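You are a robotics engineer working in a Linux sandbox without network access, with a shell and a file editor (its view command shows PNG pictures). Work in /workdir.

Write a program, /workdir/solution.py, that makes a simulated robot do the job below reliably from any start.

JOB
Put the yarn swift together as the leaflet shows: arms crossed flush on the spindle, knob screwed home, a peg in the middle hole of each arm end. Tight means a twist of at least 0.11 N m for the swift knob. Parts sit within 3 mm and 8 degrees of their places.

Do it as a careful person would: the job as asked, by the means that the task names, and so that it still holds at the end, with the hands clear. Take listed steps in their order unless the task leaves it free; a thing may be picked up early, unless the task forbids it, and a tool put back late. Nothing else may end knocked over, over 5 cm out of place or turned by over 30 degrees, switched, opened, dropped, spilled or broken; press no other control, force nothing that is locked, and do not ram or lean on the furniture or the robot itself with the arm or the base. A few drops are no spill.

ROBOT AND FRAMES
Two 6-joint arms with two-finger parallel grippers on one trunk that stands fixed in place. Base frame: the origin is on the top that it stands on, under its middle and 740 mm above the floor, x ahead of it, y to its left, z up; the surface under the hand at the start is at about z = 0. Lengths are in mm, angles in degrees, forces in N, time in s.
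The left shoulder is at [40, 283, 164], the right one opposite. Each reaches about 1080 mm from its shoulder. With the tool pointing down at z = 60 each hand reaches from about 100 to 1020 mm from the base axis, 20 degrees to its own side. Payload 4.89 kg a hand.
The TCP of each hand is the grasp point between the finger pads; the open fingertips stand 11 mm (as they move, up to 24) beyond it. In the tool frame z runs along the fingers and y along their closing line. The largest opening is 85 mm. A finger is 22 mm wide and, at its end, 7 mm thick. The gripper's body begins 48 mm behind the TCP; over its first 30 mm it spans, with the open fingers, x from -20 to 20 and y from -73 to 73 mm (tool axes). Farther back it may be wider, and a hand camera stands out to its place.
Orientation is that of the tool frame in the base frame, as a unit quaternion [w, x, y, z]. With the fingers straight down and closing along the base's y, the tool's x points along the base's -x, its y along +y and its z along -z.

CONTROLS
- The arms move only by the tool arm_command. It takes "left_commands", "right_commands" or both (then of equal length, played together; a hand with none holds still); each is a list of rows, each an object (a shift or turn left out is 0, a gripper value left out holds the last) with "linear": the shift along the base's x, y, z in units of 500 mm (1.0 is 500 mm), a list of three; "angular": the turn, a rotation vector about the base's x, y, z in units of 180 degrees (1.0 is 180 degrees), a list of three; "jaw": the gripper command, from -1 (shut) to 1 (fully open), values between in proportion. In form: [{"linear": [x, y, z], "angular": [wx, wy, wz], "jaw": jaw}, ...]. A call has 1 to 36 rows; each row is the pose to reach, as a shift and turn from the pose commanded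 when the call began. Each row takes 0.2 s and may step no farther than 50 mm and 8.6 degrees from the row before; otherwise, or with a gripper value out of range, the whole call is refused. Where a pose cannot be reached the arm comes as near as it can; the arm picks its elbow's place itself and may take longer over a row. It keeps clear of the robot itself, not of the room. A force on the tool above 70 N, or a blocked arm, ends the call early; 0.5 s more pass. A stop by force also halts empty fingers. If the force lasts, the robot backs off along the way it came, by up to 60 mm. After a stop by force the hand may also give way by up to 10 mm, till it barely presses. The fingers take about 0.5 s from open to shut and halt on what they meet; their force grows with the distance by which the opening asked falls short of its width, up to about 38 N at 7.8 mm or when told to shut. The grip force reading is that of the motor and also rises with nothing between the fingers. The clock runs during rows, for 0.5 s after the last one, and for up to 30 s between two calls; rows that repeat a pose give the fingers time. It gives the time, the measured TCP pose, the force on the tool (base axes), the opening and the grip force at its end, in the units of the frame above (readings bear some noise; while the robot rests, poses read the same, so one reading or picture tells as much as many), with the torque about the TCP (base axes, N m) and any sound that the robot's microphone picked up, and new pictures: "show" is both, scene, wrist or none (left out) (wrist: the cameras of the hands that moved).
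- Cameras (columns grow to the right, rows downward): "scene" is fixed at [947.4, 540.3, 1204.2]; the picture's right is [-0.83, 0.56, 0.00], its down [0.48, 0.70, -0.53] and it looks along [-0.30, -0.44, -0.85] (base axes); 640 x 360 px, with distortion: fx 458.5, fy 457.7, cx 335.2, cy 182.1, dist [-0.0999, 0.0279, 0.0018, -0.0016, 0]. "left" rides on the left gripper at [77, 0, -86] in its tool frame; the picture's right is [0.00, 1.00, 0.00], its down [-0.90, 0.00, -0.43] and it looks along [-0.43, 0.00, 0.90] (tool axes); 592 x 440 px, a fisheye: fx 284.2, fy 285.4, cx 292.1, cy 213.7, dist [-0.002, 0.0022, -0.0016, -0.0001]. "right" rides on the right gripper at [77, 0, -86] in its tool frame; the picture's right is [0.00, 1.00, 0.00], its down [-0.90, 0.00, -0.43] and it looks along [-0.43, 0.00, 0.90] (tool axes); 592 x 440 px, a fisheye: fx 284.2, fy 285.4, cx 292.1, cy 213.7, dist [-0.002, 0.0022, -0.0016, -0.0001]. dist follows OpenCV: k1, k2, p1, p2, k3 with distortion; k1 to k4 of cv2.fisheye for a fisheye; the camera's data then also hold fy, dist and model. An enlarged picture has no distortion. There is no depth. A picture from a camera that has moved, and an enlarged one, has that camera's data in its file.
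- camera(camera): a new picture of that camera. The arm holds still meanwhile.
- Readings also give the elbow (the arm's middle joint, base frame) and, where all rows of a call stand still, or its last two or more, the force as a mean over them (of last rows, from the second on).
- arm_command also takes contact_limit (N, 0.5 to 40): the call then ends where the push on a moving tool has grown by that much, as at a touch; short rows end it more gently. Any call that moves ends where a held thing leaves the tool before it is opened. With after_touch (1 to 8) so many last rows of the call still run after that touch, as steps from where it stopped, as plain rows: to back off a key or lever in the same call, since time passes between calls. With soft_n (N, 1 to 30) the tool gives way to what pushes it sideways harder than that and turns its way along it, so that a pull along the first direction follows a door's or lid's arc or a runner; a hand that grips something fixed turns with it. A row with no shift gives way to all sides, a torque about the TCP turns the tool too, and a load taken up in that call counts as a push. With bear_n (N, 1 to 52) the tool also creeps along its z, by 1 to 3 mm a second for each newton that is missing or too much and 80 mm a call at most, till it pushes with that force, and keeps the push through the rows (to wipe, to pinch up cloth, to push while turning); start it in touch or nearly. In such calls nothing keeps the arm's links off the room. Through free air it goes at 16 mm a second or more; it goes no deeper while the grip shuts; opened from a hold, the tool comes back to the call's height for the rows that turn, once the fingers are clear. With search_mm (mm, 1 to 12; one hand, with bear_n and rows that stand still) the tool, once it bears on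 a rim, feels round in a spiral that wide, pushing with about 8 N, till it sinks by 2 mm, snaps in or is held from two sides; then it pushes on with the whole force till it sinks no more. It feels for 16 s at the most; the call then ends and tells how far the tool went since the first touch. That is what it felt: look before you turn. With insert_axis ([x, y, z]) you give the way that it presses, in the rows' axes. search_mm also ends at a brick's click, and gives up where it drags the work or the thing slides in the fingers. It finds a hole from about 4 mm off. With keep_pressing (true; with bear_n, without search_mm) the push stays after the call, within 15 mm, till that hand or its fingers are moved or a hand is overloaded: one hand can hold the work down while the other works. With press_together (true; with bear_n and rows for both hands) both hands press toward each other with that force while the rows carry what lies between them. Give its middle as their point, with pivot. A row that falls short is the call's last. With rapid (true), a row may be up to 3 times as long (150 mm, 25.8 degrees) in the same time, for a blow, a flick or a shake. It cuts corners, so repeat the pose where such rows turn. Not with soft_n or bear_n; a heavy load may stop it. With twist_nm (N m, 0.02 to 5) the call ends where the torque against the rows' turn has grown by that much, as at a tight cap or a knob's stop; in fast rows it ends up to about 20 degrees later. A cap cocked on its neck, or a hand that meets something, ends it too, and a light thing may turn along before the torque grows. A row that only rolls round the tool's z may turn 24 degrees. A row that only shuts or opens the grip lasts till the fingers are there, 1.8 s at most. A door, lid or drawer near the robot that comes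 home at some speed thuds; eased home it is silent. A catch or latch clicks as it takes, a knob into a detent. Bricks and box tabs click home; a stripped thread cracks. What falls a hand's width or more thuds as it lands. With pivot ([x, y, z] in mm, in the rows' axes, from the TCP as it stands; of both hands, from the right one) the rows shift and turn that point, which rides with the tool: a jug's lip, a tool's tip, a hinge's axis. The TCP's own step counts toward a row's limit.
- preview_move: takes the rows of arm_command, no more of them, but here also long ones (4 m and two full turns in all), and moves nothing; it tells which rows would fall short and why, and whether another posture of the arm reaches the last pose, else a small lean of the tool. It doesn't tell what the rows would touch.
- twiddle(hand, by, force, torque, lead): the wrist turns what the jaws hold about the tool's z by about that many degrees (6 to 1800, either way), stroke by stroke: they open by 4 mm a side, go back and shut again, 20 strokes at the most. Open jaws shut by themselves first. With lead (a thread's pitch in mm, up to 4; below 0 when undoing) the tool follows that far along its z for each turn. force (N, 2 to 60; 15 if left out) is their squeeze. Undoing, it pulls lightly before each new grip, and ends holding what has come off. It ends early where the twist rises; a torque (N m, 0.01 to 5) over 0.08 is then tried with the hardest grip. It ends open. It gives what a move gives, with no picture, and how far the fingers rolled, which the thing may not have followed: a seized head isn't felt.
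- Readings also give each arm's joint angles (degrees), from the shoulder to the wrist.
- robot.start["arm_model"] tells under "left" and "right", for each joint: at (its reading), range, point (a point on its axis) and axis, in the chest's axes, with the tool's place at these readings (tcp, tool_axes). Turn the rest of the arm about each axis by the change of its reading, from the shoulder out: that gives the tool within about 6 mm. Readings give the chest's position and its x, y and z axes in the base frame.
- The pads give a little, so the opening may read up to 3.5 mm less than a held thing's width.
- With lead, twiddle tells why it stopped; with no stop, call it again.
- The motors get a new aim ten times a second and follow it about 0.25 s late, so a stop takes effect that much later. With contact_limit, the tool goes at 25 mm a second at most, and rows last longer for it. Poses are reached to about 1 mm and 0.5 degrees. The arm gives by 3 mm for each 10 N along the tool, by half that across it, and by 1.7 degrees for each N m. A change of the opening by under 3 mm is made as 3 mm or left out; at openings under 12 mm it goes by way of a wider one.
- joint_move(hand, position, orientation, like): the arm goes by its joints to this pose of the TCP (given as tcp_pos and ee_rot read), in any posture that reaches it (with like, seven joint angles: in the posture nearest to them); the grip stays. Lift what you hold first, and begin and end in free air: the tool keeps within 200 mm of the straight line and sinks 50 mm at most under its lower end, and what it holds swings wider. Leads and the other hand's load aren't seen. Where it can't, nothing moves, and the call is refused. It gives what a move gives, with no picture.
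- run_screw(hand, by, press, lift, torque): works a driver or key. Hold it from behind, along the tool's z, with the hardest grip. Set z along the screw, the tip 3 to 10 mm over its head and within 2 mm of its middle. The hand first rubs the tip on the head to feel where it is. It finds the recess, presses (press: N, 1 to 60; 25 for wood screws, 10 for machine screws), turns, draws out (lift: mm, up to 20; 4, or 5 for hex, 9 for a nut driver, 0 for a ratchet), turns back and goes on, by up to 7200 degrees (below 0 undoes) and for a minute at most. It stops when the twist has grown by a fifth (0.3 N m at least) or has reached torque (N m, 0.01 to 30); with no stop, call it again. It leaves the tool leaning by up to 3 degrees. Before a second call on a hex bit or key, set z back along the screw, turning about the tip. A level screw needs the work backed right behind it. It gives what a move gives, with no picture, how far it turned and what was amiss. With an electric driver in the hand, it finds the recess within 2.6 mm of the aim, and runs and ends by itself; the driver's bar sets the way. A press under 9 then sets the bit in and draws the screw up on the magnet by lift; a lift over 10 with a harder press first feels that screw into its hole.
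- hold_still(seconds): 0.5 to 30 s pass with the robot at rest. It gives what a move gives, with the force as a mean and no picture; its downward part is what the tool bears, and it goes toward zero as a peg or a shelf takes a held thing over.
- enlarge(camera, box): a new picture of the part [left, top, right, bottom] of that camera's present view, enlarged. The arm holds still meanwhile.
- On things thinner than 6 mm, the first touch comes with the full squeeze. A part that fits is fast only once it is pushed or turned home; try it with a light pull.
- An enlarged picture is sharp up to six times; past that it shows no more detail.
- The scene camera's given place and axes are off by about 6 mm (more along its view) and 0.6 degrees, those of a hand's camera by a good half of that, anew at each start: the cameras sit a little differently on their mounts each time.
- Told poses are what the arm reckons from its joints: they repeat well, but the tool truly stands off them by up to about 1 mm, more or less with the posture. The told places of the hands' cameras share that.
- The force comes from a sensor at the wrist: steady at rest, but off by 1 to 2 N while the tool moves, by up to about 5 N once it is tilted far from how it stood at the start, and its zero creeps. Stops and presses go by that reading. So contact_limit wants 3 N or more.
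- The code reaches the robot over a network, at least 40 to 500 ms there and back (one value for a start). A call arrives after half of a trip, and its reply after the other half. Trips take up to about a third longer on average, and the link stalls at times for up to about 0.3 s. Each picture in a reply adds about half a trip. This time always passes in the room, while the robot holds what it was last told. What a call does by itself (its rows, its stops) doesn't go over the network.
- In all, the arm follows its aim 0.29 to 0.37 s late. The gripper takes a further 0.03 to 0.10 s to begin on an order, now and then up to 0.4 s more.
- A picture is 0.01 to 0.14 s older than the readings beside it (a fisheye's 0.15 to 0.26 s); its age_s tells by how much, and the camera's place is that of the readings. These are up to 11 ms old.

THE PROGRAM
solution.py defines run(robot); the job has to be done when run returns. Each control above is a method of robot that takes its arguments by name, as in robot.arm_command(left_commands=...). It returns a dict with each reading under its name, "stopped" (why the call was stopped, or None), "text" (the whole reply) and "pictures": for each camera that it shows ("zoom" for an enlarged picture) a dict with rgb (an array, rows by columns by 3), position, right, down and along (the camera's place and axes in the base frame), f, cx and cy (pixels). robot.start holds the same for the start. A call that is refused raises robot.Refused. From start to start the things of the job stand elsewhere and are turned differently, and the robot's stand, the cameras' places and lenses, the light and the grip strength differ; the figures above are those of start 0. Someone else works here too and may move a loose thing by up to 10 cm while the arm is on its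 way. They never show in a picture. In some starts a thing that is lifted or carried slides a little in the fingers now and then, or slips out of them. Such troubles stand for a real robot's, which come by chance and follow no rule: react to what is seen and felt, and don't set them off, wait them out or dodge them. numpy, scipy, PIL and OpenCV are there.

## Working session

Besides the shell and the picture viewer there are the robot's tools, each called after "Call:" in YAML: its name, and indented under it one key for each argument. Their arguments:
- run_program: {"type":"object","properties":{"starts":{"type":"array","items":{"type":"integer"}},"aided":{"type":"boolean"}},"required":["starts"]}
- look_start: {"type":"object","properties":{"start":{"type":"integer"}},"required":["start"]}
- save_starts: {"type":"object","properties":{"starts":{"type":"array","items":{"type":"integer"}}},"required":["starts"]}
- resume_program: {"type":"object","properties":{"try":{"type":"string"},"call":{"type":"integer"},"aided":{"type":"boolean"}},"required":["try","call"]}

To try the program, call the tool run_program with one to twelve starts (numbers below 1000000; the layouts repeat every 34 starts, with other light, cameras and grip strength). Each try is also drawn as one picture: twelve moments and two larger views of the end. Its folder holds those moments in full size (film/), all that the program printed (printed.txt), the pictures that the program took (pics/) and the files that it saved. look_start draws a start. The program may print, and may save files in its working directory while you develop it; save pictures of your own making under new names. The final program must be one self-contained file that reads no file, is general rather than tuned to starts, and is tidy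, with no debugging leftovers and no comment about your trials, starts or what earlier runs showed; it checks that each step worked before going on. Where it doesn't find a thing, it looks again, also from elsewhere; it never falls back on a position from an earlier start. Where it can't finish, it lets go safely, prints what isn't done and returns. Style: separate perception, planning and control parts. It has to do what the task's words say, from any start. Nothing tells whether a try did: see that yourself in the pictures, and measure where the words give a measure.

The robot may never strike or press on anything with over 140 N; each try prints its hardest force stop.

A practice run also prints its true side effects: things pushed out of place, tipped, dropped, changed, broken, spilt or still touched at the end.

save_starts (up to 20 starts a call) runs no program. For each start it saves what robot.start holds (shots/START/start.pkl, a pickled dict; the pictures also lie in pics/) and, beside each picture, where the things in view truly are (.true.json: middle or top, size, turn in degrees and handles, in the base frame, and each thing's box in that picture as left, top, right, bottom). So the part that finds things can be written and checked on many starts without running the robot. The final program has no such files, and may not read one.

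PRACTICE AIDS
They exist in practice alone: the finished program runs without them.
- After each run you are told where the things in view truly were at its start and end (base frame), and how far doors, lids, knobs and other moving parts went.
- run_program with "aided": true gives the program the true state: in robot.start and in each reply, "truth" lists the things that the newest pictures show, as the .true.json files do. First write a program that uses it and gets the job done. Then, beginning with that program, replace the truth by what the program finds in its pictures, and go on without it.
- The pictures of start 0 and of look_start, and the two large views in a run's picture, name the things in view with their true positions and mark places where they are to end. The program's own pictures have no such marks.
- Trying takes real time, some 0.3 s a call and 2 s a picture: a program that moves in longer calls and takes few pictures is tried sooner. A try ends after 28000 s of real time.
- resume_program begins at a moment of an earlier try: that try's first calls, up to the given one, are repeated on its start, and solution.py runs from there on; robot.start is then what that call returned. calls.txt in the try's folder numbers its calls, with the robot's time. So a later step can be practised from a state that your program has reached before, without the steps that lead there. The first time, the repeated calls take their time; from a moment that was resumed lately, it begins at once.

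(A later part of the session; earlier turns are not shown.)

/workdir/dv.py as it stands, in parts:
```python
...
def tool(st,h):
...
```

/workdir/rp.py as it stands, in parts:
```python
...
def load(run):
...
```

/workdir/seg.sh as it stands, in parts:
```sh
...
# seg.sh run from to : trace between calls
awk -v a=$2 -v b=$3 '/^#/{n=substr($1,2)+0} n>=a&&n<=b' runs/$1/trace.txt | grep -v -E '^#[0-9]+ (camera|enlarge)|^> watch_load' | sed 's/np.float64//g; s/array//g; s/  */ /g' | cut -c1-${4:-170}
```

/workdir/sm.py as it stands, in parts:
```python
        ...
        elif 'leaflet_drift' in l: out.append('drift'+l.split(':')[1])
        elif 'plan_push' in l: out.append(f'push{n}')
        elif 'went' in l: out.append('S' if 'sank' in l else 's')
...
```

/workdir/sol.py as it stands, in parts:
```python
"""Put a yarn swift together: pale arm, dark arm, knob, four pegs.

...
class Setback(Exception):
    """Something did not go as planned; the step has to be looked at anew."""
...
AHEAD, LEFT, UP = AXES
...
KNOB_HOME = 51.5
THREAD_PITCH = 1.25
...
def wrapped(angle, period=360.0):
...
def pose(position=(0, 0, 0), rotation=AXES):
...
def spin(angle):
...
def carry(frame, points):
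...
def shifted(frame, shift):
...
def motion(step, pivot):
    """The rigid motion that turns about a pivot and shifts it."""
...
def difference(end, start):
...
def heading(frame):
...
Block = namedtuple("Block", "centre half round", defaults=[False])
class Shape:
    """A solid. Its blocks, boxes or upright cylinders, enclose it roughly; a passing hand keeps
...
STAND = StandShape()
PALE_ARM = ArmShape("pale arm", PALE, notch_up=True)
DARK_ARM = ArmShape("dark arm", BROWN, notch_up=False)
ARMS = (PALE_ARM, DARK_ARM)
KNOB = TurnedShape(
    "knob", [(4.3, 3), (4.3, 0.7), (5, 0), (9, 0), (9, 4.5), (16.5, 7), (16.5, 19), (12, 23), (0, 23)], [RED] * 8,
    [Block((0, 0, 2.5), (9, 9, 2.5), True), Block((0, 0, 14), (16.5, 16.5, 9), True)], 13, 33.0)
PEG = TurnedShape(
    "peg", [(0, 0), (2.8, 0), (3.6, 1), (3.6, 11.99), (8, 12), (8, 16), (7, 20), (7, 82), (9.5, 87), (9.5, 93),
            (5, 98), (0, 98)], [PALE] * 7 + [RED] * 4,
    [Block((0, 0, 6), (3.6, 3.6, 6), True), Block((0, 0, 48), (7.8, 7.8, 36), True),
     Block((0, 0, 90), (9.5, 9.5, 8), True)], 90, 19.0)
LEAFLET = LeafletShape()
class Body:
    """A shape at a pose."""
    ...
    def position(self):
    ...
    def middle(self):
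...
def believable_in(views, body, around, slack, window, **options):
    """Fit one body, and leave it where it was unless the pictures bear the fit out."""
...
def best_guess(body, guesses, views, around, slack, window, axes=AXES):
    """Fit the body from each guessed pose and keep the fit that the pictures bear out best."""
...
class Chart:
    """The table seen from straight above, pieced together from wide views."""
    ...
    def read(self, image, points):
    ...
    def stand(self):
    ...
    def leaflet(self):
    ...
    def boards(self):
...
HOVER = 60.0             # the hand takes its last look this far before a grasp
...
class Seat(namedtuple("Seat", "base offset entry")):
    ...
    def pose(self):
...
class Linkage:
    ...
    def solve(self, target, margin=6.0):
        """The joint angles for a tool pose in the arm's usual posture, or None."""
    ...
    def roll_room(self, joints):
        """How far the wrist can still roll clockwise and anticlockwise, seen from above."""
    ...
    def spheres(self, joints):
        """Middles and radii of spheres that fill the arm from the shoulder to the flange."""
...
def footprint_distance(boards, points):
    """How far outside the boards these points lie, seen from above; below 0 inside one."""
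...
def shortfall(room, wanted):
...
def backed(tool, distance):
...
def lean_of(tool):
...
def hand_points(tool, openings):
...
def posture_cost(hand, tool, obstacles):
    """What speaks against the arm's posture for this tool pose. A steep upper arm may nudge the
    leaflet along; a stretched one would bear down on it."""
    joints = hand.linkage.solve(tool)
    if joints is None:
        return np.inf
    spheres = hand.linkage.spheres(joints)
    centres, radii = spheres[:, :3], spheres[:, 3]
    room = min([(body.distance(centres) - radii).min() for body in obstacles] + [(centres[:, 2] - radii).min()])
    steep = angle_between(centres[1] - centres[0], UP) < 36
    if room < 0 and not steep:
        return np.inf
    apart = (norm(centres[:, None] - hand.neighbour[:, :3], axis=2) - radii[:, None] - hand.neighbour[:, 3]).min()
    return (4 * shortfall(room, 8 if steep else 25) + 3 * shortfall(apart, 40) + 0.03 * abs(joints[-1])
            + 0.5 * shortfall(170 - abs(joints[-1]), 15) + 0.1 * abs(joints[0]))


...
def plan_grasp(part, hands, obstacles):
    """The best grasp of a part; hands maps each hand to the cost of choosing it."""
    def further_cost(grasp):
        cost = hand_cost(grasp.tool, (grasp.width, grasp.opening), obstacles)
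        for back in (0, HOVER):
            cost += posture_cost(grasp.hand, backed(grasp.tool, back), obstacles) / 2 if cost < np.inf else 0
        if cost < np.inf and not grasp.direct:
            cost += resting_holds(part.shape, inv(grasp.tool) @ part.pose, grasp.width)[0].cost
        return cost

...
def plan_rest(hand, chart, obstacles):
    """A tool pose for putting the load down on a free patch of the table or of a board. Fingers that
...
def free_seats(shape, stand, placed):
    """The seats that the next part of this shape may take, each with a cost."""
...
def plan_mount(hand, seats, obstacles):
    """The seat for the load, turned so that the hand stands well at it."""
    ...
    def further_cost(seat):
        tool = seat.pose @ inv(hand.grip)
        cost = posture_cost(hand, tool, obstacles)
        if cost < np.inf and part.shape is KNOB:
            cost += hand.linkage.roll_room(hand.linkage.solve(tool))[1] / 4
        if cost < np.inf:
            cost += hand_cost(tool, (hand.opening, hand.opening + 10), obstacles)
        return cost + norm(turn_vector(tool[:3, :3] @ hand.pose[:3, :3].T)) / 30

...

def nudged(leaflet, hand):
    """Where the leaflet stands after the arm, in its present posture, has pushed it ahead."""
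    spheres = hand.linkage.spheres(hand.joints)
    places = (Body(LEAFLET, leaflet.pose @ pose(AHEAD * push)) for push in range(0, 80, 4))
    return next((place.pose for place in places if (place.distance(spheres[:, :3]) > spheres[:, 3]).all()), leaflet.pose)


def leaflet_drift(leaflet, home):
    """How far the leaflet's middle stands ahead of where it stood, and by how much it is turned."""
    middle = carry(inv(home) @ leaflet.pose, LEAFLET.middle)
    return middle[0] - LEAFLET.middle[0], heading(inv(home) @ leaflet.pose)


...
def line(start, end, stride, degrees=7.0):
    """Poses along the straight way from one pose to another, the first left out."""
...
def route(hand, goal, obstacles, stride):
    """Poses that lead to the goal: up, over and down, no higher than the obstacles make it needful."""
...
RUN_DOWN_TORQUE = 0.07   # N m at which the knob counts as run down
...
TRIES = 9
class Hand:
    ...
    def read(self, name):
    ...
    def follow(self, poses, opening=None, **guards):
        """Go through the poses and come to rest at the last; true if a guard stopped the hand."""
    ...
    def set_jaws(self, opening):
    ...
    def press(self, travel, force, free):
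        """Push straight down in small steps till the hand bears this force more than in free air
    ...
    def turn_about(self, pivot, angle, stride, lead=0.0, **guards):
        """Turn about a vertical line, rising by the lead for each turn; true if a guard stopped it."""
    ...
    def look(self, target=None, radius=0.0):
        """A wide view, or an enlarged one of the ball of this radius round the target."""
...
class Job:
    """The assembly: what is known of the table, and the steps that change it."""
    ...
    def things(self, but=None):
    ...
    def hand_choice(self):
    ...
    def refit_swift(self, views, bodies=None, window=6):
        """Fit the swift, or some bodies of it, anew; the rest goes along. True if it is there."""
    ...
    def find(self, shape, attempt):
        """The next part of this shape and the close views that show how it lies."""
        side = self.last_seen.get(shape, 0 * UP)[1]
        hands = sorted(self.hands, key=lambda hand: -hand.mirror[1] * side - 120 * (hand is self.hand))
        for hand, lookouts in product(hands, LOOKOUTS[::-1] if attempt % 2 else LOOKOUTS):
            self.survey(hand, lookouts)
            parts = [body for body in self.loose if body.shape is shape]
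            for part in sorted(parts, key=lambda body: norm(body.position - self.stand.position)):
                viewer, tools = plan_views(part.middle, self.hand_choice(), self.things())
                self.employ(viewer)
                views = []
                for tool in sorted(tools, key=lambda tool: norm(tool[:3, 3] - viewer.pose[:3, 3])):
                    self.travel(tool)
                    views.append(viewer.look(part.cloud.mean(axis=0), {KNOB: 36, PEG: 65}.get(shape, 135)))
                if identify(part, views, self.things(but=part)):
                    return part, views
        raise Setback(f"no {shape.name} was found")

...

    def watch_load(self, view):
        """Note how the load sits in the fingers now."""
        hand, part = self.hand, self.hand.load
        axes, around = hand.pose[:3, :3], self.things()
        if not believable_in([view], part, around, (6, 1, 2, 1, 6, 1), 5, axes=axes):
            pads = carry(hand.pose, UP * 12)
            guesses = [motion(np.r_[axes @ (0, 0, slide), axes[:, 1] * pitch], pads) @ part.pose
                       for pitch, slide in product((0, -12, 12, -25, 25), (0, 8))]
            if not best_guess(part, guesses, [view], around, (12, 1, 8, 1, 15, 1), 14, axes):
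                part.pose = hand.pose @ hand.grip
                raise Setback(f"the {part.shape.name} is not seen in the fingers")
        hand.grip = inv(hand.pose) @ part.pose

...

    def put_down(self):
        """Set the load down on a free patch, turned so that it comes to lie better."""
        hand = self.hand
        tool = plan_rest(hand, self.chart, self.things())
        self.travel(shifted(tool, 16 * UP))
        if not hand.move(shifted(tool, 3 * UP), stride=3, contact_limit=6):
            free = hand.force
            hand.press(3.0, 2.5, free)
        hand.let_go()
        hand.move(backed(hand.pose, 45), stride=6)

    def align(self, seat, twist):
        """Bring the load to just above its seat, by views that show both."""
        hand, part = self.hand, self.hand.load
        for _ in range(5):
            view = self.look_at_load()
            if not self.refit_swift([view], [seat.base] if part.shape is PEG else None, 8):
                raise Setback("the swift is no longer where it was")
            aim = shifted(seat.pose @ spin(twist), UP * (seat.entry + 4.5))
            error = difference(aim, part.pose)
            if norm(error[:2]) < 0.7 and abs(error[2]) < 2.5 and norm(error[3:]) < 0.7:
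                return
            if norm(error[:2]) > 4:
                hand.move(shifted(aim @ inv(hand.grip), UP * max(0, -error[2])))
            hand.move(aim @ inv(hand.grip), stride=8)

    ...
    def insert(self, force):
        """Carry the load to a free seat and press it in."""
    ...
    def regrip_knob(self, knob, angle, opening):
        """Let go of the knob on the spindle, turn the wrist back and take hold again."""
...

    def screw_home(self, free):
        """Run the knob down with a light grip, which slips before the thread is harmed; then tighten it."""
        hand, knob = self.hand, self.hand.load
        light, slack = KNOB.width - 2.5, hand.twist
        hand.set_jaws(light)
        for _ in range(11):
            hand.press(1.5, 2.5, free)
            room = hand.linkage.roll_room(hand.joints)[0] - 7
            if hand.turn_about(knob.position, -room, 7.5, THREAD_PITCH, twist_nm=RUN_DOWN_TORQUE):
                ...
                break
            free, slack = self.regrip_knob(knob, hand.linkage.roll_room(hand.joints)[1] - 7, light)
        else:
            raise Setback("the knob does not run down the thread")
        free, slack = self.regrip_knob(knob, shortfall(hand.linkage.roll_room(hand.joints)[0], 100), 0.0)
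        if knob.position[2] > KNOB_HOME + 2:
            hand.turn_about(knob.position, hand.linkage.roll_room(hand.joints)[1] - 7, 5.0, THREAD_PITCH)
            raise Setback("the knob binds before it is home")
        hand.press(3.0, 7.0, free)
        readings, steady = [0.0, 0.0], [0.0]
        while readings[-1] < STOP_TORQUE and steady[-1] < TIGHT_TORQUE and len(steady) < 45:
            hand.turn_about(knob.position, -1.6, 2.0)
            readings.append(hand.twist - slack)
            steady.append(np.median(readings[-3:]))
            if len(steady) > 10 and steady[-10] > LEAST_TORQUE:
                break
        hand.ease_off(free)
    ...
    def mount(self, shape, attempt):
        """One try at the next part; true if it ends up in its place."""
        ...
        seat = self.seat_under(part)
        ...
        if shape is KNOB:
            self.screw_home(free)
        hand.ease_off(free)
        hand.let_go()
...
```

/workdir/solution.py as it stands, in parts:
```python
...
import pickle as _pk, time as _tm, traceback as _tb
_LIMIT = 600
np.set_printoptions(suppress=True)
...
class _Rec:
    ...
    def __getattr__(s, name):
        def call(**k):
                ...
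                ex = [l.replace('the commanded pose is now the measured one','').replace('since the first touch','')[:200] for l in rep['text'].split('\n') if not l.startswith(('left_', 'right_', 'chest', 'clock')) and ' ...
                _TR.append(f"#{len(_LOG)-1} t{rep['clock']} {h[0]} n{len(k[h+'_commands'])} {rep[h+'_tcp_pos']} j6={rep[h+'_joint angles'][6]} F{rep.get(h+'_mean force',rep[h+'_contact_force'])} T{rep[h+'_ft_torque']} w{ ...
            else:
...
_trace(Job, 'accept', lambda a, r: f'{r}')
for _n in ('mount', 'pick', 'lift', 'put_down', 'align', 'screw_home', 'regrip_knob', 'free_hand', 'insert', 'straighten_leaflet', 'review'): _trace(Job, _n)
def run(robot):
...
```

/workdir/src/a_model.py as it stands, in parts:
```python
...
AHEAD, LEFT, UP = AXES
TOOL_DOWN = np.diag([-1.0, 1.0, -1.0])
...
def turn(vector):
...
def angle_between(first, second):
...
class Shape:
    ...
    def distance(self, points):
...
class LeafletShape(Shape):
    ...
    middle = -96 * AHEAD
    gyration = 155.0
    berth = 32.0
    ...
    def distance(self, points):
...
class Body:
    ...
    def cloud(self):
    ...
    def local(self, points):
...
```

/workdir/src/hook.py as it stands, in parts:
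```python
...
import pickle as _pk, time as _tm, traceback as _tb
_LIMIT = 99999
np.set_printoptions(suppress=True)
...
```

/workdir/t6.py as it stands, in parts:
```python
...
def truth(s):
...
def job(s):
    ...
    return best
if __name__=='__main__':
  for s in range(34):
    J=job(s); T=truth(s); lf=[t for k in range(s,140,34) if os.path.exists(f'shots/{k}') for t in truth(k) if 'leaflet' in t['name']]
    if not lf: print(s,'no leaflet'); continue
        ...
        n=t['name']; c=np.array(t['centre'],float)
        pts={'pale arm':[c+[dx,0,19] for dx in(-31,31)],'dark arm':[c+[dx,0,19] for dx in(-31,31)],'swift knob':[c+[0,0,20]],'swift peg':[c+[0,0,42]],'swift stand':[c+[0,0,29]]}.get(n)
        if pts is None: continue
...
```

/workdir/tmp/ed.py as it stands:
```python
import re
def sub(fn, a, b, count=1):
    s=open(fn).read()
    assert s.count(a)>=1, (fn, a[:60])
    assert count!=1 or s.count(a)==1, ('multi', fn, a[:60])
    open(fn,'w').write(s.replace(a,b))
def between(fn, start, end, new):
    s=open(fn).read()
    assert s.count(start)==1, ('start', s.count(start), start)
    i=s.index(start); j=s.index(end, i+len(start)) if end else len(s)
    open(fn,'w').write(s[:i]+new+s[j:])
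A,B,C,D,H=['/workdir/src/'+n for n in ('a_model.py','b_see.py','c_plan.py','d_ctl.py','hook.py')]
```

```bash
cd /workdir && cat > tmp/e2.py <<'E'
from ed import *
between(D,'    def watch_load(','    def put_down(','''    def watch_load(self, views):
        """Note how the load sits in the fingers now."""
        hand, part = self.hand, self.hand.load
        axes, around = hand.pose[:3, :3], self.things()
        if not believable_in(views, part, around, (6, 1, 2, 1, 6, 1), 5, axes=axes):
            pads = carry(hand.pose, UP * 12)
            guesses = [motion(np.r_[axes @ (0, 0, slide), axes[:, 1] * pitch], pads) @ part.pose
                       for pitch, slide in product((0, -12, 12, -25, 25), (0, 8))]
            if not best_guess(part, guesses, views, around, (12, 1, 8, 1, 15, 1), 14, axes):
                part.pose = hand.pose @ hand.grip
                raise Setback(f"the {part.shape.name} is not seen in the fingers")
        hand.grip = inv(hand.pose) @ part.pose

    def look_at_load(self):
        """Views of the load and of what lies under it; an arm's slope shows best in a wide one."""
        hand, part = self.hand, self.hand.load
        views = [hand.look(carry(part.pose, UP * 45 * (part.shape is PEG)), {KNOB: 48, PEG: 62}.get(part.shape, 70))]
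        if part.shape in ARMS:
            views.append(hand.look())
        self.watch_load(views)
        return views

''')
sub(D,'''            view = self.look_at_load()
            if not self.refit_swift([view], [seat.base] if part.shape is PEG else None, 8):
''','''            if not self.refit_swift(self.look_at_load(), [seat.base] if part.shape is PEG else None, 8):
''')
between(D,'    def screw_home(','        hand.press(3.0, 7.0, free)','''    def run_down(self, free):
        """Run the knob down with a light grip, which slips before the thread is harmed. Gives the
        force and the twist that the hand reads when it is free."""
        hand, knob = self.hand, self.hand.load
        light, slack, halts = KNOB.width - 2.5, hand.twist, 0
        hand.set_jaws(light)
        for _ in range(14):
            hand.press(1.5, 2.5, free)
            room = hand.linkage.roll_room(hand.joints)[0] - 7
            halted = hand.turn_about(knob.position, -room, 7.5, THREAD_PITCH, twist_nm=RUN_DOWN_TORQUE)
            halted = halted or hand.twist - slack > RUN_DOWN_TORQUE
            onward, back = hand.linkage.roll_room(hand.joints)
            free, slack = self.regrip_knob(knob, shortfall(onward, 100) if halted else back - 7, light)
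            if halted and knob.position[2] < KNOB_HOME + 1.5:
                return free, slack
            halts = halts + 1 if halted else 0
            if halts == 3:
                hand.set_jaws(0)
                hand.turn_about(knob.position, hand.linkage.roll_room(hand.joints)[1] - 7, 5.0, THREAD_PITCH)
                raise Setback("the knob binds before it is home")
        raise Setback("the knob does not run down the thread")

    def tighten(self, free, slack):
        """Turn the knob on in small steps with the full grip, till the twist is high enough."""
        hand, knob = self.hand, self.hand.load
        hand.set_jaws(0)
''')
sub(D,'''            self.screw_home(free)
''','''            self.tighten(*self.run_down(free))
''')
sub(D,'''            parts = [body for body in self.loose if body.shape is shape]
            for part in sorted(parts, key=lambda body: norm(body.position - self.stand.position)):
''','''            parts = sorted((body for body in self.loose if body.shape is shape),
                           key=lambda body: norm(body.position - self.stand.position))
            for part in np.roll(parts, -(attempt // 3)):
''')
sub(H,"'screw_home', ","'run_down', 'tighten', ")
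E
cd tmp && python3 e2.py && cd .. && cat > src/drop.py <<'E'

# ---- development: let parts fall on the way, to practise getting them back ----
import sys as _sys
_DROPS = {}; _RNG = [None]; _NDROP = 2; TRIES = 16
_travel = Job.travel
def _dropping(self, tool, opening=None):
    hand = self.hand; n = len(self.placed)
    if _sys._getframe(1).f_code.co_name == 'insert' and hand.load and _DROPS.get(n, 0) < _NDROP:
        if _RNG[0] is None: _RNG[0] = np.random.default_rng(int(abs(self.stand.position.sum()) * 1000))
        _DROPS[n] = _DROPS.get(n, 0) + 1
        poses = route(hand, tool, self.things(), 25.0)
        k = int(_RNG[0].integers(1, max(2, len(poses) - 1)))
        if k > 8:
            hand.follow(poses[:k - 6]); poses = line(hand.pose, poses[k - 6], 45, 8.2) + poses[k - 5:]; k = 6
        poses = poses[:k + 2]
        steps = [difference(f, hand.pose) for f in poses]
        rows = [{"linear": list(s[:3] / 500), "angular": list(s[3:] / 180)} for s in steps]
        for r in rows[k:]: r['jaw'] = float((hand.opening + 14) / 42.5 - 1)
        _TR.append(f'DROP {hand.load.shape.name} from {hand.load.middle.round()}')
        reply = self.robot.arm_command(**{f"{hand.side}_commands": rows})
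        hand.readings.clear(); hand.readings.update(reply)
        hand.load = None; hand.set_jaws(hand.opening + 3)
        raise Setback('dropped')
    return _travel(self, tool, opening)
Job.travel = _dropping
def print(*a, **k):
    if not str(a[0]).startswith('Setback'): __import__('builtins').print(*a, **k)
E
cat > build.py <<'E'
import sys,glob
src=''.join(open(f).read() for f in sorted(glob.glob('/workdir/src/[a-d]_*.py')))
open('/workdir/sol.py','w').write(src)
if len(sys.argv)>1:
    extra='' if sys.argv[1]=='final' else ''.join(open(f'/workdir/src/{n}.py').read() for n in sys.argv[1].split('+'))
    if len(sys.argv)>2: extra=extra.replace('_LIMIT = 99999','_LIMIT = '+sys.argv[2])
    open('/workdir/solution.py','w').write(src+extra+''.join('\n'+a+'\n' for a in sys.argv[3:]))
E
cat > t7.py <<'E'
from t6 import *
import time
class FC:
    GRID=Chart.GRID
    def edge_distance(s,p): return np.maximum(0,np.minimum(np.minimum(720-p[...,0],p[...,0]-160),np.minimum(p[...,1]+635,558-p[...,1])))
def world(s):
    J=job(s); T=[t for k in range(s,140,34) if os.path.exists(f'shots/{k}') for t in truth(k)]
    seen=set(); J.chart=FC()
    for t in T:
        n,c,y=t['name'],np.array(t['centre'],float),t['yaw']; key=(n,tuple((c//15).tolist()) if n=='swift peg' else 0)
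        if key in seen: continue
        seen.add(key)
        if 'leaflet' in n: J.leaflet=Body(LEAFLET,pose((*c[:2],0))@spin(y-90)@pose((96,0,0)))
        elif 'board' in n: J.boards.append(Body(Shape('board',[Block(UP*9,np.array(t['size'])/2)]),pose((*c[:2],0))@spin(y)))
        elif 'stand' in n: J.stand=Body(STAND,pose((*c[:2],0))@spin(y))
        elif n=='pale arm': J.loose.append(Body(PALE_ARM,pose(c)@spin(y)))
        elif n=='dark arm': J.loose.append(Body(DARK_ARM,pose(c)@spin(y)))
        elif n=='swift knob': J.loose.append(Body(KNOB,pose(c-[0,0,11.5])))
        elif n=='swift peg': J.loose.append(Body(PEG,pose(c-[0,0,49])))
    return J
def put(h,tool,w):
    j=h.linkage.solve(tool,1.0); full=np.array(h.readings[h.side+'_joint angles']); full[h.linkage.used]=j
    h.readings.update({h.side+'_tcp_pos':tool[:3,3],h.side+'_ee_rot':np.roll(Rotation.from_matrix(tool[:3,:3]).as_quat(),1),h.side+'_joint angles':full,h.side+'_width':w})
    if h.load: h.load.pose=tool@h.grip
def grab(J,part):
    g=plan_grasp(part,J.hand_choice(),J.things(but=part)); J.hand=h=g.hand; put(h,g.tool,g.width); h.load=part; h.grip=inv(g.tool)@part.pose
    old=J.leaflet.pose; J.leaflet.pose=nudged(J.leaflet,h); put(h,backed(g.tool,22),g.width)
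    return g,norm(old[:3,3]-J.leaflet.position)
if __name__=='__main__':
  for s in range(34):
    J=world(s); out=[]
    for shape in ARMS:
        part=[b for b in J.loose if b.shape is shape][0]
        g,push=grab(J,part); h=J.hand
        seat=plan_mount(h,free_seats(shape,J.stand,J.placed),J.things())
        r=route(h,shifted(seat.pose,UP*(seat.entry+(28 if shape is DARK_ARM else 18)))@inv(h.grip),J.things(),25)
        out.append(f'{shape.name[:4]} {h.side[0]} push{push:.0f} z{max(p[2,3] for p in r):.0f} a{wrapped(heading(seat.pose)-heading(J.stand.pose),90):.0f}')
        part.pose=seat.pose; h.load=None; J.placed.append(part); J.loose.remove(part)
    print(s,*out,sep=' | ')
E
python3 t7.py
```

```text
0 | pale r push0 z108 a-0 | dark r push0 z116 a-0
1 | pale r push0 z111 a-0 | dark r push0 z109 a0
2 | pale r push24 z108 a-15 | dark r push12 z118 a-15
3 | pale r push0 z108 a0 | dark r push0 z109 a0Traceback (most recent call last):
  File "/workdir/t7.py", line 34, in <module>
    g,push=grab(J,part); h=J.hand
           ~~~~^^^^^^^^
  File "/workdir/t7.py", line 27, in grab
    old=J.leaflet.pose; J.leaflet.pose=nudged(J.leaflet,h); put(h,backed(g.tool,22),g.width)
        ^^^^^^^^^^^^^^
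AttributeError: 'NoneType' object has no attribute 'pose'
```

```bash
cd /workdir && sed -i 's/^    return J$/    J.leaflet=J.leaflet or Body(LEAFLET,pose((256,0,0)))\n    return J/' t7.py && python3 t7.py 2>&1 | awk '{printf "%s\n",$0}' | cut -c1-90
```

```text
0 | pale r push0 z108 a-0 | dark r push0 z116 a-0
1 | pale r push0 z111 a-0 | dark r push0 z109 a0
2 | pale r push24 z108 a-15 | dark r push12 z118 a-15
3 | pale r push0 z108 a0 | dark r push0 z109 a0
4 | pale r push0 z108 a0 | dark r push0 z109 a0
5 | pale r push0 z108 a0 | dark r push0 z109 a0
6 | pale r push0 z108 a0 | dark r push0 z109 a-0
7 | pale r push0 z108 a-0 | dark r push0 z109 a-0
8 | pale r push0 z108 a0 | dark r push4 z109 a0
9 | pale l push0 z108 a0 | dark r push0 z109 a0
10 | pale r push0 z108 a0 | dark r push0 z109 a0
11 | pale r push16 z108 a0 | dark r push12 z109 a0
12 | pale r push0 z108 a0 | dark r push0 z109 a0
13 | pale r push0 z108 a0 | dark r push0 z109 a0
14 | pale r push0 z108 a0 | dark r push0 z109 a0
15 | pale r push0 z108 a0 | dark r push0 z109 a0
16 | pale r push0 z108 a0 | dark r push0 z109 a0
17 | pale r push0 z108 a0 | dark r push0 z109 a0
18 | pale r push0 z108 a0 | dark r push0 z109 a0
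19 | pale r push0 z108 a-0 | dark r push0 z109 a0
20 | pale r push0 z108 a0 | dark r push0 z109 a0
21 | pale r push0 z108 a-0 | dark r push0 z109 a0
22 | pale r push0 z108 a-0 | dark r push0 z109 a0
23 | pale r push0 z108 a0 | dark r push0 z109 a0
24 | pale r push0 z108 a0 | dark r push0 z109 a0
25 | pale r push0 z108 a0 | dark r push0 z109 a-0
26 | pale r push0 z108 a0 | dark r push0 z109 a0
27 | pale r push36 z128 a15 | dark r push12 z178 a15
28 | pale r push0 z108 a0 | dark r push0 z109 a-0
29 | pale r push0 z108 a0 | dark r push0 z109 a0
30 | pale r push0 z126 a0 | dark r push0 z109 a0
31 | pale r push0 z108 a0 | dark r push0 z109 a0
32 | pale r push0 z108 a0 | dark r push0 z109 a0
33 | pale r push0 z108 a0 | dark r push0 z109 a0
```

```bash
cd /workdir && cat > tmp/e3.py <<'E'
from ed import *
sub(C,'''        for back in (0, HOVER):
            cost += posture_cost(grasp.hand, backed(grasp.tool, back), obstacles) / 2 if cost < np.inf else 0
''','''        if cost < np.inf:
            cost += max(posture_cost(grasp.hand, backed(grasp.tool, back), obstacles) for back in (0, HOVER))
''')
E
cd tmp && python3 e3.py && cd .. && cat > tmp/q.py <<'E'
import sys; sys.path.insert(0,'.')
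from t7 import *
J=world(9); print(ps(J.leaflet))
J.leaflet=Body(LEAFLET,pose((173,-110,0))@pose((96,0,0)))
for shape in ARMS:
        part=[b for b in J.loose if b.shape is shape][0]
        g,push=grab(J,part); h=J.hand
        seat=plan_mount(h,free_seats(shape,J.stand,J.placed),J.things())
        r=route(h,shifted(seat.pose,UP*(seat.entry+(28 if shape is DARK_ARM else 18)))@inv(h.grip),J.things(),25)
        print(f'{shape.name[:4]} {h.side[0]} push{push:.0f} z{max(p[2,3] for p in r):.0f} a{wrapped(heading(seat.pose)-heading(J.stand.pose),90):.0f}',ps(g.tool))
        part.pose=seat.pose; h.load=None; J.placed.append(part); J.loose.remove(part)
# flip plan
for s in (13,0,9,22):
    J=world(s); part=[b for b in J.loose if b.shape is DARK_ARM][0]; J.loose=[b for b in J.loose if b.shape is not PALE_ARM]
    part.pose=part.pose@pose(rotation=turn(AHEAD*180))
    t=time.time(); g,push=grab(J,part); h=J.hand; t1=time.time()
    tool=plan_rest(h,J.chart,J.things()); P=Body(DARK_ARM,tool@h.grip)
    print(s,h.grip[:3,3].round(),ps(tool),lean_of(tool).round(),'tilt',angle_between(P.axis,UP).round(),'low',P.cloud[:,2].min().round(1),'foot',-footprint_distance(J.boards,P.position).round(),'tcp off',footprint_distance(J.boards,tool[:3,3]).round(),'hand z',hand_points(tool,(28,39))[:,2].min().round(1),f'{t1-t:.1f} {time.time()-t1:.1f}s')
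E
python3 tmp/q.py
```

```text
[ 269. -110.    0.] h0.0 tilt[0. 0.]
pale l push0 z108 a0 [ 364.22 -382.72   45.54] h-4.0 tilt[  0. 180.]
dark r push0 z109 a0 [ 416.04 -478.62   45.54] h3.0 tilt[  0. 180.]
13 [75.  0. 19.] [ 457.49 -473.61   40.94] h60.0 tilt[-55.5 -96.1] 69.0 tilt 111.0 low 18.0 foot 38.0 tcp off 38.0 hand z 2.2 0.7 3.9s
0 [75.  0. 22.] [ 520.01 -457.65   42.01] h75.0 tilt[ -28.7 -107.2] 69.0 tilt 111.0 low 18.0 foot 36.0 tcp off 41.0 hand z 3.3 0.7 3.7s
9 [75.  0. 19.] [ 442.51 -533.61   40.94] h120.0 tilt[-55.5  96.1] 69.0 tilt 111.0 low 18.0 foot 37.0 tcp off 35.0 hand z 2.2 1.3 4.2s
22 [75.  0. 19.] [ 437.49 -473.61   40.94] h60.0 tilt[-55.5 -96.1] 69.0 tilt 111.0 low 18.0 foot 41.0 tcp off 36.0 hand z 2.2 0.7 3.5s
```

```bash
cd /workdir && cat > tmp/q.py <<'E'
import sys; sys.path.insert(0,'.')
from t7 import *
J=world(9); L=J.leaflet
for h in J.hands:
  for p,yaw in (((364,-383,45),176),((364,-383,45),-4),((416,-478,45),183),((476,-477,45),2),((484,-391,45),-4),((423,-387,45),176)):
    tool=pose(p)@spin(yaw)@pose(rotation=TOOL_DOWN); j=h.linkage.solve(tool)
    if j is None: print(h.side,p,yaw,None); continue
    sp=h.linkage.spheres(j); d=L.distance(sp[:,:3])-sp[:,3]
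    print(h.side,p,yaw,j.round(),d.min().round(),d.argmin(),sp[d.argmin()].round(),posture_cost(h,tool,J.things()).round(), [ (Body(LEAFLET,L.pose@pose(AHEAD*k)).distance(sp[:,:3])-sp[:,3]).min().round() for k in (20,40,60,80)])
E
python3 tmp/q.py | sed 's/np.float64//g'
```

```text
left (364, -383, 45) 176 [  60.   60.   44.  104.   90. -124.] 2.0 13 [ 71. 122. 319.  57.] 104.0 [(9.0), (21.0), (32.0), (43.0)]
left (364, -383, 45) -4 [ 60.  60.  44. 104.  90.  56.] 1.0 13 [ 71. 122. 319.  57.] 103.0 [(9.0), (21.0), (32.0), (43.0)]
left (416, -478, 45) 183 None
left (476, -477, 45) 2 NoneTraceback (most recent call last):
  File "/workdir/tmp/q.py", line 9, in <module>
    print(h.side,p,yaw,j.round(),d.min().round(),d.argmin(),sp[d.argmin()].round(),posture_cost(h,tool,J.things()).round(), [ (Body(LEAFLET,L.pose@pose(AHEAD*k)).distance(sp[:,:3])-sp[:,3]).min().round() for k in (20,40,60,80)])
                                                                                   ^^^^^^^^^^^^^^^^^^^^^^^^^^^^^^^^^^^^^
AttributeError: 'float' object has no attribute 'round'
```

```bash
cd /workdir && sed -i 's/posture_cost(h,tool,J.things()).round()/np.round(posture_cost(h,tool,J.things()))/' tmp/q.py && python3 tmp/q.py | sed 's/np.float64//g' | tail -8
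```

```text
left (484, -391, 45) -4 [54. 77. 10. 86. 90. 50.] -60.0 13 [124.  97. 234.  57.] inf [(-64.0), (-60.0), (-55.0), (-58.0)]
left (423, -387, 45) 176 [  57.   65.   33.   98.   90. -127.] -28.0 13 [ 96. 111. 292.  57.] inf [(-20.0), (-10.0), (-0.0), (9.0)]
right (364, -383, 45) 176 [-19. -12. 150. 138.  90. 165.] -64.0 0 [ 105. -289.  164.   57.] 300.0 [(-44.0), (-25.0), (-5.0), (15.0)]
right (364, -383, 45) -4 [-19. -11. 150. 138.  90. -15.] -64.0 0 [ 105. -289.  164.   57.] 291.0 [(-44.0), (-25.0), (-5.0), (15.0)]
right (416, -478, 45) 183 [-31.  -2. 142. 140.  90. 146.] -76.0 1 [ 130. -301.  188.   57.] 342.0 [(-70.0), (-51.0), (-31.0), (-11.0)]
right (476, -477, 45) 2 [-26.   6. 134. 140.  90. -28.] -80.0 0 [ 121. -296.  164.   57.] 357.0 [(-61.0), (-41.0), (-21.0), (-1.0)]
right (484, -391, 45) -4 [-14.   7. 133. 140.  90. -10.] -54.0 0 [  94. -286.  164.   57.] 249.0 [(-34.0), (-14.0), (6.0), (25.0)]
right (423, -387, 45) 176 [-16.  -2. 142. 140.  90. 168.] -58.0 0 [  99. -288.  164.   57.] 278.0 [(-38.0), (-18.0), (1.0), (21.0)]
```

```bash
cd /workdir && cat > tmp/e4.py <<'E'
from ed import *
sub(C,'''    if room < 0 and not steep:
''','''    if room < 10 and not steep:
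''')
sub(A,'gyration = 155.0','gyration = 200.0     # a push this far off its middle turns it by a radian for as long a way')
between(C,'def nudged(','def leaflet_drift(','''def nudged(leaflet, hand):
    """Where the leaflet stands after the arm, in its present posture, has pushed it ahead."""
    spheres = hand.linkage.spheres(hand.joints)
    aside = leaflet.local(spheres[0, :3])[1]
    step = np.r_[AHEAD, 0, 0, -np.degrees(aside / LEAFLET.gyration ** 2)]
    places = (Body(LEAFLET, leaflet.pose @ motion(step * push, LEAFLET.middle)) for push in range(0, 80, 3))
    return next((place.pose for place in places if (place.distance(spheres[:, :3]) > spheres[:, 3]).all()), leaflet.pose)


''')
E
cd tmp && python3 e4.py && cd .. && python3 t7.py | grep -v 'push0 z10. a-*0 | dark r push0 z1[01]. a-*0'
```

```text
1 | pale r push0 z111 a-0 | dark r push0 z109 a0
2 | pale r push17 z108 a0 | dark r push7 z109 a-0
8 | pale l push0 z108 a0 | dark r push4 z109 a0
9 | pale r push35 z178 a0 | dark r push16 z218 a0
11 | pale r push10 z108 a0 | dark r push3 z109 a0
27 | pale r push20 z128 a0 | dark r push10 z188 a0
30 | pale r push0 z126 a0 | dark r push0 z109 a0
```

```bash
cd /workdir && python3 build.py hook+drop 1400 && python3 -c "import solution" && sed -i "s/        elif 'plan_push' in l/        elif l.startswith('DROP'): pass\n        elif 'plan_push' in l/" sm.py
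```

```text
(no output)
```

Call:
run_program:
  starts: [9,13,27,1,30,15]
  aided: true

```text
start 9: the program ran to its end; ended at 2837 s after 1301 calls; force stops 0; side effects: sw peg0 on the floor; sw lower was dropped, not set down; sw upper was dropped, not set down; picture: runs/020_start9/film.png
truly, at the start (base frame, mm): swift stand middle [521.0, -69.0, 31.0], turned 9.0 degrees; pale arm middle [454.0, -389.0, 27.0], turned 176.0 degrees; dark arm middle [447.0, -477.0, 27.0], turned -177.0 degrees; swift peg middle [384.0, 141.0, 55.0], turned 104.0 degrees; swift peg middle [365.0, 219.0, 55.0], turned 104.0 degrees; swift peg middle [457.0, 159.0, 55.0], turned 104.0 degrees; swift peg middle [438.0, 237.0, 55.0], turned 104.0 degrees; swift knob middle [524.0, 165.0, 30.0], turned -73.0 degrees; swift leaflet middle [173.0, -110.0, 133.0], turned 90.0 degrees; swift peg board middle [447.0, 198.0, 9.0], turned 104.0 degrees; swift arm board middle [452.0, -424.0, 9.0], turned 86.0 degrees
truly, at the end (base frame, mm): swift stand middle [472.0, -31.0, 31.0], turned 17.0 degrees; pale arm middle [472.0, -31.0, 41.0], turned 152.0 degrees; dark arm middle [472.0, -31.0, 41.0], turned -118.0 degrees; swift peg middle [535.0, 87.0, 87.0], turned 22.0 degrees; swift peg middle [590.0, -94.0, 87.0], turned 34.0 degrees; swift peg middle [409.0, -150.0, 87.0], turned 76.0 degrees; swift knob middle [472.0, -31.0, 63.0], turned 70.0 degrees
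Not done: peg
real 3284s cpu 490s calls 1302 ['0.0] the right upper arm leant on something, up to 4 N chest']

start 13: the program ran to its end; ended at 2286 s after 996 calls; force stops 0; side effects: none; picture: runs/020_start13/film.png
truly, at the start (base frame, mm): swift stand middle [499.0, -95.0, 31.0], turned -120.0 degrees; pale arm middle [502.0, -323.0, 27.0], turned -12.0 degrees; dark arm middle [511.0, -404.0, 27.0], turned 170.0 degrees; swift peg middle [445.0, 211.0, 55.0], turned 102.0 degrees; swift peg middle [428.0, 290.0, 55.0], turned 102.0 degrees; swift peg middle [518.0, 227.0, 55.0], turned 102.0 degrees; swift peg middle [502.0, 305.0, 55.0], turned 102.0 degrees; swift knob middle [610.0, 326.0, 30.0], turned 14.0 degrees; swift peg board middle [510.0, 266.0, 9.0], turned 102.0 degrees; swift arm board middle [516.0, -369.0, 9.0], turned 80.0 degrees
truly, at the end (base frame, mm): swift stand middle [499.0, -96.0, 31.0], turned -120.0 degrees; pale arm middle [499.0, -96.0, 41.0], turned -28.0 degrees; dark arm middle [499.0, -96.0, 41.0], turned -117.0 degrees; swift peg middle [286.0, -299.0, 9.0], turned -16.0 degrees; swift peg middle [440.0, -213.0, 88.0], turned 72.0 degrees; swift peg middle [429.0, -143.0, 9.0], turned 148.0 degrees; swift peg middle [635.0, -102.0, 9.0], turned 64.0 degrees; swift knob middle [499.0, -96.0, 63.0], turned 96.0 degrees
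Not done: peg, peg, peg
real 2459s cpu 220s calls 997 ['-70.0] the right forearm leant on something, up to 61 N ches', '-70.0] the right forearm leant on something, up to 74 N ches']

start 27: the program ran to its end; ended at 1219 s after 572 calls; force stops 0; side effects: sw knob is still touched; picture: runs/020_start27/film.png
truly, at the start (base frame, mm): swift stand middle [473.0, -66.0, 31.0], turned 21.0 degrees; pale arm middle [492.0, -363.0, 27.0], turned 175.0 degrees; dark arm middle [463.0, -435.0, 27.0], turned -180.0 degrees; swift peg middle [435.0, 145.0, 55.0], turned 101.0 degrees; swift peg middle [420.0, 223.0, 55.0], turned 101.0 degrees; swift peg middle [509.0, 158.0, 55.0], turned 101.0 degrees; swift peg middle [494.0, 237.0, 55.0], turned 101.0 degrees; swift knob middle [607.0, 225.0, 30.0], turned 78.0 degrees; swift peg board middle [501.0, 198.0, 9.0], turned 101.0 degrees; swift arm board middle [489.0, -398.0, 9.0], turned 85.0 degrees; swift leaflet middle [199.0, -94.0, 133.0], turned 88.0 degrees
truly, at the end (base frame, mm): swift stand middle [475.0, -65.0, 31.0], turned 21.0 degrees; pale arm middle [476.0, -64.0, 41.0], turned 23.0 degrees; dark arm middle [476.0, -64.0, 41.0], turned 113.0 degrees; swift peg middle [435.0, 145.0, 55.0], turned 101.0 degrees; swift peg middle [420.0, 223.0, 55.0], turned 101.0 degrees; swift peg middle [509.0, 158.0, 55.0], turned 101.0 degrees; swift peg middle [494.0, 237.0, 55.0], turned 101.0 degrees; swift knob middle [332.0, 245.0, 630.0], turned 68.0 degrees
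Not done: knob, peg, peg, peg, peg
real 1645s cpu 163s calls 573 ['0.0] the right upper arm leant on something, up to 6 N chest']

start 1: the program ran to its end; ended at 2239 s after 1162 calls; force stops 0; side effects: none; picture: runs/020_start1/film.png
truly, at the start (base frame, mm): swift stand middle [536.0, -49.0, 31.0], turned 80.0 degrees; pale arm middle [485.0, -271.0, 24.0], turned -15.0 degrees; dark arm middle [482.0, -396.0, 27.0], turned -180.0 degrees; swift peg middle [404.0, 201.0, 55.0], turned 91.0 degrees; swift peg middle [403.0, 281.0, 55.0], turned 91.0 degrees; swift peg middle [479.0, 202.0, 55.0], turned 91.0 degrees; swift peg middle [478.0, 282.0, 55.0], turned 91.0 degrees; swift knob middle [592.0, 190.0, 30.0], turned -8.0 degrees; swift peg board middle [478.0, 242.0, 9.0], turned 91.0 degrees; swift arm board middle [482.0, -361.0, 9.0], turned 90.0 degrees; swift leaflet middle [217.0, 73.0, 133.0], turned 90.0 degrees
truly, at the end (base frame, mm): swift stand middle [530.0, -51.0, 31.0], turned 79.0 degrees; pale arm middle [530.0, -51.0, 41.0], turned -8.0 degrees; dark arm middle [530.0, -52.0, 41.0], turned -97.0 degrees; swift peg middle [379.0, -200.0, 9.0], turned 90.0 degrees; swift peg middle [513.0, -185.0, 87.0], turned 93.0 degrees; swift peg middle [662.0, -70.0, 87.0], turned 21.0 degrees; swift peg middle [550.0, 81.0, 87.0], turned 111.0 degrees; swift knob middle [530.0, -51.0, 63.0], turned 19.0 degrees
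Not done: peg
real 2494s cpu 224s calls 1163

start 30: the program ran to its end; ended at 2758 s after 1062 calls; force stops 0; side effects: none; picture: runs/020_start30/film.png
truly, at the start (base frame, mm): swift stand middle [496.0, 34.0, 31.0], turned -70.0 degrees; pale arm middle [500.0, -234.0, 25.0], turned -20.0 degrees; dark arm middle [494.0, -383.0, 27.0], turned -26.0 degrees; swift peg middle [437.0, 275.0, 55.0], turned 80.0 degrees; swift peg middle [451.0, 354.0, 55.0], turned 80.0 degrees; swift peg middle [511.0, 262.0, 55.0], turned 80.0 degrees; swift peg middle [525.0, 340.0, 55.0], turned 80.0 degrees; swift knob middle [627.0, 341.0, 30.0], turned -141.0 degrees; swift peg board middle [518.0, 301.0, 9.0], turned 80.0 degrees; swift leaflet middle [223.0, 137.0, 133.0], turned 94.0 degrees; swift arm board middle [495.0, -317.0, 9.0], turned 81.0 degrees
truly, at the end (base frame, mm): swift stand middle [494.0, 35.0, 31.0], turned -70.0 degrees; pale arm middle [494.0, 35.0, 41.0], turned -69.0 degrees; dark arm middle [494.0, 35.0, 41.0], turned -159.0 degrees; swift peg middle [542.0, -89.0, 87.0], turned 127.0 degrees; swift peg middle [370.0, -14.0, 87.0], turned 127.0 degrees; swift peg middle [619.0, 84.0, 87.0], turned 10.0 degrees; swift peg middle [445.0, 160.0, 87.0], turned 81.0 degrees; swift knob middle [494.0, 35.0, 63.0], turned 79.0 degrees
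The swift is put together.
real 3061s cpu 418s calls 1063

start 15: the program ran to its end; ended at 714 s after 326 calls; force stops 0; side effects: sw lower is still touched; picture: runs/020_start15/film.png
truly, at the start (base frame, mm): swift stand middle [506.0, -23.0, 31.0], turned -131.0 degrees; pale arm middle [494.0, -273.0, 27.0], turned -175.0 degrees; dark arm middle [500.0, -343.0, 27.0], turned -175.0 degrees; swift peg middle [433.0, 221.0, 55.0], turned 101.0 degrees; swift peg middle [419.0, 299.0, 55.0], turned 101.0 degrees; swift peg middle [507.0, 234.0, 55.0], turned 101.0 degrees; swift peg middle [492.0, 313.0, 55.0], turned 101.0 degrees; swift knob middle [660.0, 375.0, 12.0], turned -82.0 degrees; swift arm board middle [497.0, -308.0, 9.0], turned 95.0 degrees; swift peg board middle [500.0, 274.0, 9.0], turned 101.0 degrees
truly, at the end (base frame, mm): swift stand middle [506.0, -23.0, 31.0], turned -131.0 degrees; pale arm middle [254.0, -245.0, 635.0], turned 180.0 degrees; dark arm middle [500.0, -343.0, 27.0], turned -175.0 degrees; swift peg middle [433.0, 221.0, 55.0], turned 101.0 degrees; swift peg middle [419.0, 299.0, 55.0], turned 101.0 degrees; swift peg middle [507.0, 234.0, 55.0], turned 101.0 degrees; swift peg middle [492.0, 313.0, 55.0], turned 101.0 degrees; swift knob middle [660.0, 375.0, 12.0], turned -82.0 degrees
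Not done: pale arm, dark arm, knob, peg, peg, peg, peg
real 1215s cpu 116s calls 327
```

```bash
cd /workdir
python3 sm.py 020 | sed 's/the //g; s/was found/found/g' | cut -c1-2600
```

```text
020_start1 [28]pale !48 dropped; [49]pale !69 dropped; [70]pale [102]dark !123 dropped; [124]dark !140 dark arm slipped out of fingers; [142]dark !162 dropped; [163]dark S [194]knob !215 dropped; [216]knob !240 dropped; [241]knob put258 [266]knob put283 [290]knob drift [-4.  0.] [403]peg !424 dropped; [424]peg !444 dropped; [445]peg [480]peg !499 dropped; [500]peg put518 [526]peg !547 dropped; [548]peg [578]peg put595 [603]peg !614 peg is no longer where it was; [615]peg put632 [640]peg put657 [666]peg !687 dropped; [688]peg put706 [713]peg !733 dropped; [734]peg [767]peg put784 [791]peg put808 [815]peg put832 [839]peg put856 [864]peg put881 [889]peg put906 [914]peg put931 [939]peg put956 [963]peg put980 [988]peg put1005 [1013]peg put1030 [1038]peg put1055 [1063]peg put1080 [1088]peg put1105 [1113]peg put1130 [1137]peg put1154
020_start13 [28]pale !48 dropped; [49]pale !69 dropped; [70]pale [102]dark !122 dropped; [123]dark !144 dropped; [145]dark put163 [171]dark !187 dark arm slipped out of fingers; [189]dark !208 dark arm slipped out of fingers; [210]dark S [241]knob !252 knob is no longer where it was; [253]knob put270 [278]knob !298 dropped; [299]knob put316 [323]knob put340 [349]knob !369 dropped; [370]knob put387 [395]knob put412 [420]knob drift [14.9 -4. ] [554]peg !574 dropped; [575]peg put592 [599]peg put617 [624]peg !645 dropped; [646]peg put663 [671]peg put689 [696]peg [726]peg !735 there is no room to take peg; [735]peg !743 there is no room to take peg; [743]peg !751 there is no room to take peg; [751]peg put768 [775]peg put792 [799]peg put816 [824]peg !844 dropped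; [845]peg !854 there is no room to take peg; [854]peg put871 [876]peg !892 peg slipped out of fingers; [894]peg !902 there is no room to take peg; [903]peg put920 [928]peg !940 fingers met something on their way to peg; [941]peg !949 there is no room to take peg; [949]peg put966 [974]peg !994 dropped;
020_start15 [28]pale !49 dropped; [50]pale put68 !70 right arm fell short of its aim; put70 !71 right arm fell short of its aim; put71 !72 right arm fell short of its aim; !73 right arm fell short of its aim; [73]pale !91 no pale arm found; [91]pale !109 no pale arm found; [109]pale !127 no pale arm found; [127]pale !145 no pale arm found; [145]pale !163 no pale arm found; [163]pale !181 no pale arm found; [181]pale !199 no pale arm found; [199]pale !217 no pale arm found; [217]pale !235 no pale arm found; [235]pale !253 no pale arm found; [253]pale !271 no pale arm found; [271]pale !289 no pale arm found; [289]pale !307 no pale arm found; [307]pale !325 no pale arm found;
020_start27 [28]pale !49 dropped; [50]pale put69 [78]pale !98 dropped; [99]pale S [139]dark !159 dropped; [159]dark !179 dropped; [179]dark put197 [202]dark put221 [230]dark [263]knob !284 dropped; [285]knob put302 [310]knob !330 dropped; [331]knob put352 !353 left arm fell short of its aim; put353 !354 left arm fell short of its aim; put354 !355 left arm fell short of its aim; !356 left arm fell short of its aim; [356]knob !373 no knob found; [373]knob !391 no knob found; [391]knob !409 no knob found; [409]knob !427 no knob found; [427]knob !445 no knob found; [445]knob !463 no knob found; [463]knob !481 no knob found; [481]knob !499 no knob found; [499]knob !517 no knob found; [517]knob !535 no knob found; [535]knob !553 no knob found; [553]knob !571 no knob found;
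020_start30 [28]pale !49 dropped; [50]pale !71 dropped; [72]pale S [105]dark !126 dropped; [127]dark put146 [155]dark !163 there is no room to take dark arm; [163]dark put181 [190]dark !211 dropped; [212]dark S [246]knob put265 !265 there is no room to put knob down; put265 put265 [268]knob put291 !291 there is no room to put knob down; put291 put291 [294]knob put313 !313 there is no room to put knob down; put313 put313 [316]knob put339 !339 there is no room to put knob down; put339 put339 [342]knob put361 !361 there is no room to put knob down; put361 put361 [364]knob put387 !387 there is no room to put knob down; put387 put387 [390]knob put409 [416]knob !438 dropped; [439]knob !452 knob is no longer where it was; [453]knob put476 [484]knob !506 dropped; [507]knob put527 [534]knob put561 [569]knob put598 [607]knob S drift [ 0.3 -0. ] [738]peg !759 dropped; [759]peg put776 [785]peg !806 dropped; [807]peg [844]peg !863 dropped; [863]peg !884 dropped; [885]peg [909]peg !930 dropped; [931]peg !951 dropped; [952]peg put970 [977]peg [1007]peg !1028 dropped; [1029]peg drift [ 0.6 -0. ]
020_start9 [28]pale !51 dropped; [52]pale !74 dropped; [75]pale [114]dark !137 dropped; [137]dark put155 [163]dark !171 there is no room to take dark arm; [171]dark !181 dark arm is no longer where it was; [182]dark !192 dark arm is no longer where it was; [193]dark put219 [228]dark put246 [255]dark put273 [283]dark !304 dropped; [304]dark put330 [339]dark S [372]knob !393 dropped; [394]knob put415 [422]knob !442 dropped; [443]knob put460 !460 there is no room to put knob down; put460 put460 [463]knob put480 !480 there is no room to put knob down; put480 put480 [483]knob put500 !500 there is no room to put knob down; put500 put500 [503]knob put520 !520 there is no room to put knob down; put520 put520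 [523]knob put540 [546]knob put563 !564 left arm fell short of its aim; put564 [572]knob drift [72.7 18. ] drift [72.7 18. ] push712 drift [-7.8  4. ] [722]peg !741 dropped; [741]peg !760 dropped; [761]peg !790 peg does not sit home; [791]peg [820]peg !839 dropped; [840]peg !859 dropped; [860]peg !901 peg does not sit home; [902]peg [940]peg !959 dropped; [960]peg !983 dropped; [984]peg [1013]peg !1030 no peg found; [1030]peg !1048 no peg found; [1048]peg !1066 no peg found; [1066]peg !1084 no peg found; [1084]peg !1102 no peg found; [1102]peg !1120 no peg found; [1120]peg !1138 no peg found; [1138]peg !1156 no peg found; [1156]peg !1174 no peg found; [1174]peg !1192 no peg found; [1192]peg !1210 no peg found; [1210]peg !1228 no peg found; [1228]peg !1246 no peg found; [1246]peg !1264 no peg found; [1264]peg !1282 no peg found; [1282]peg !1300 no peg found;
```

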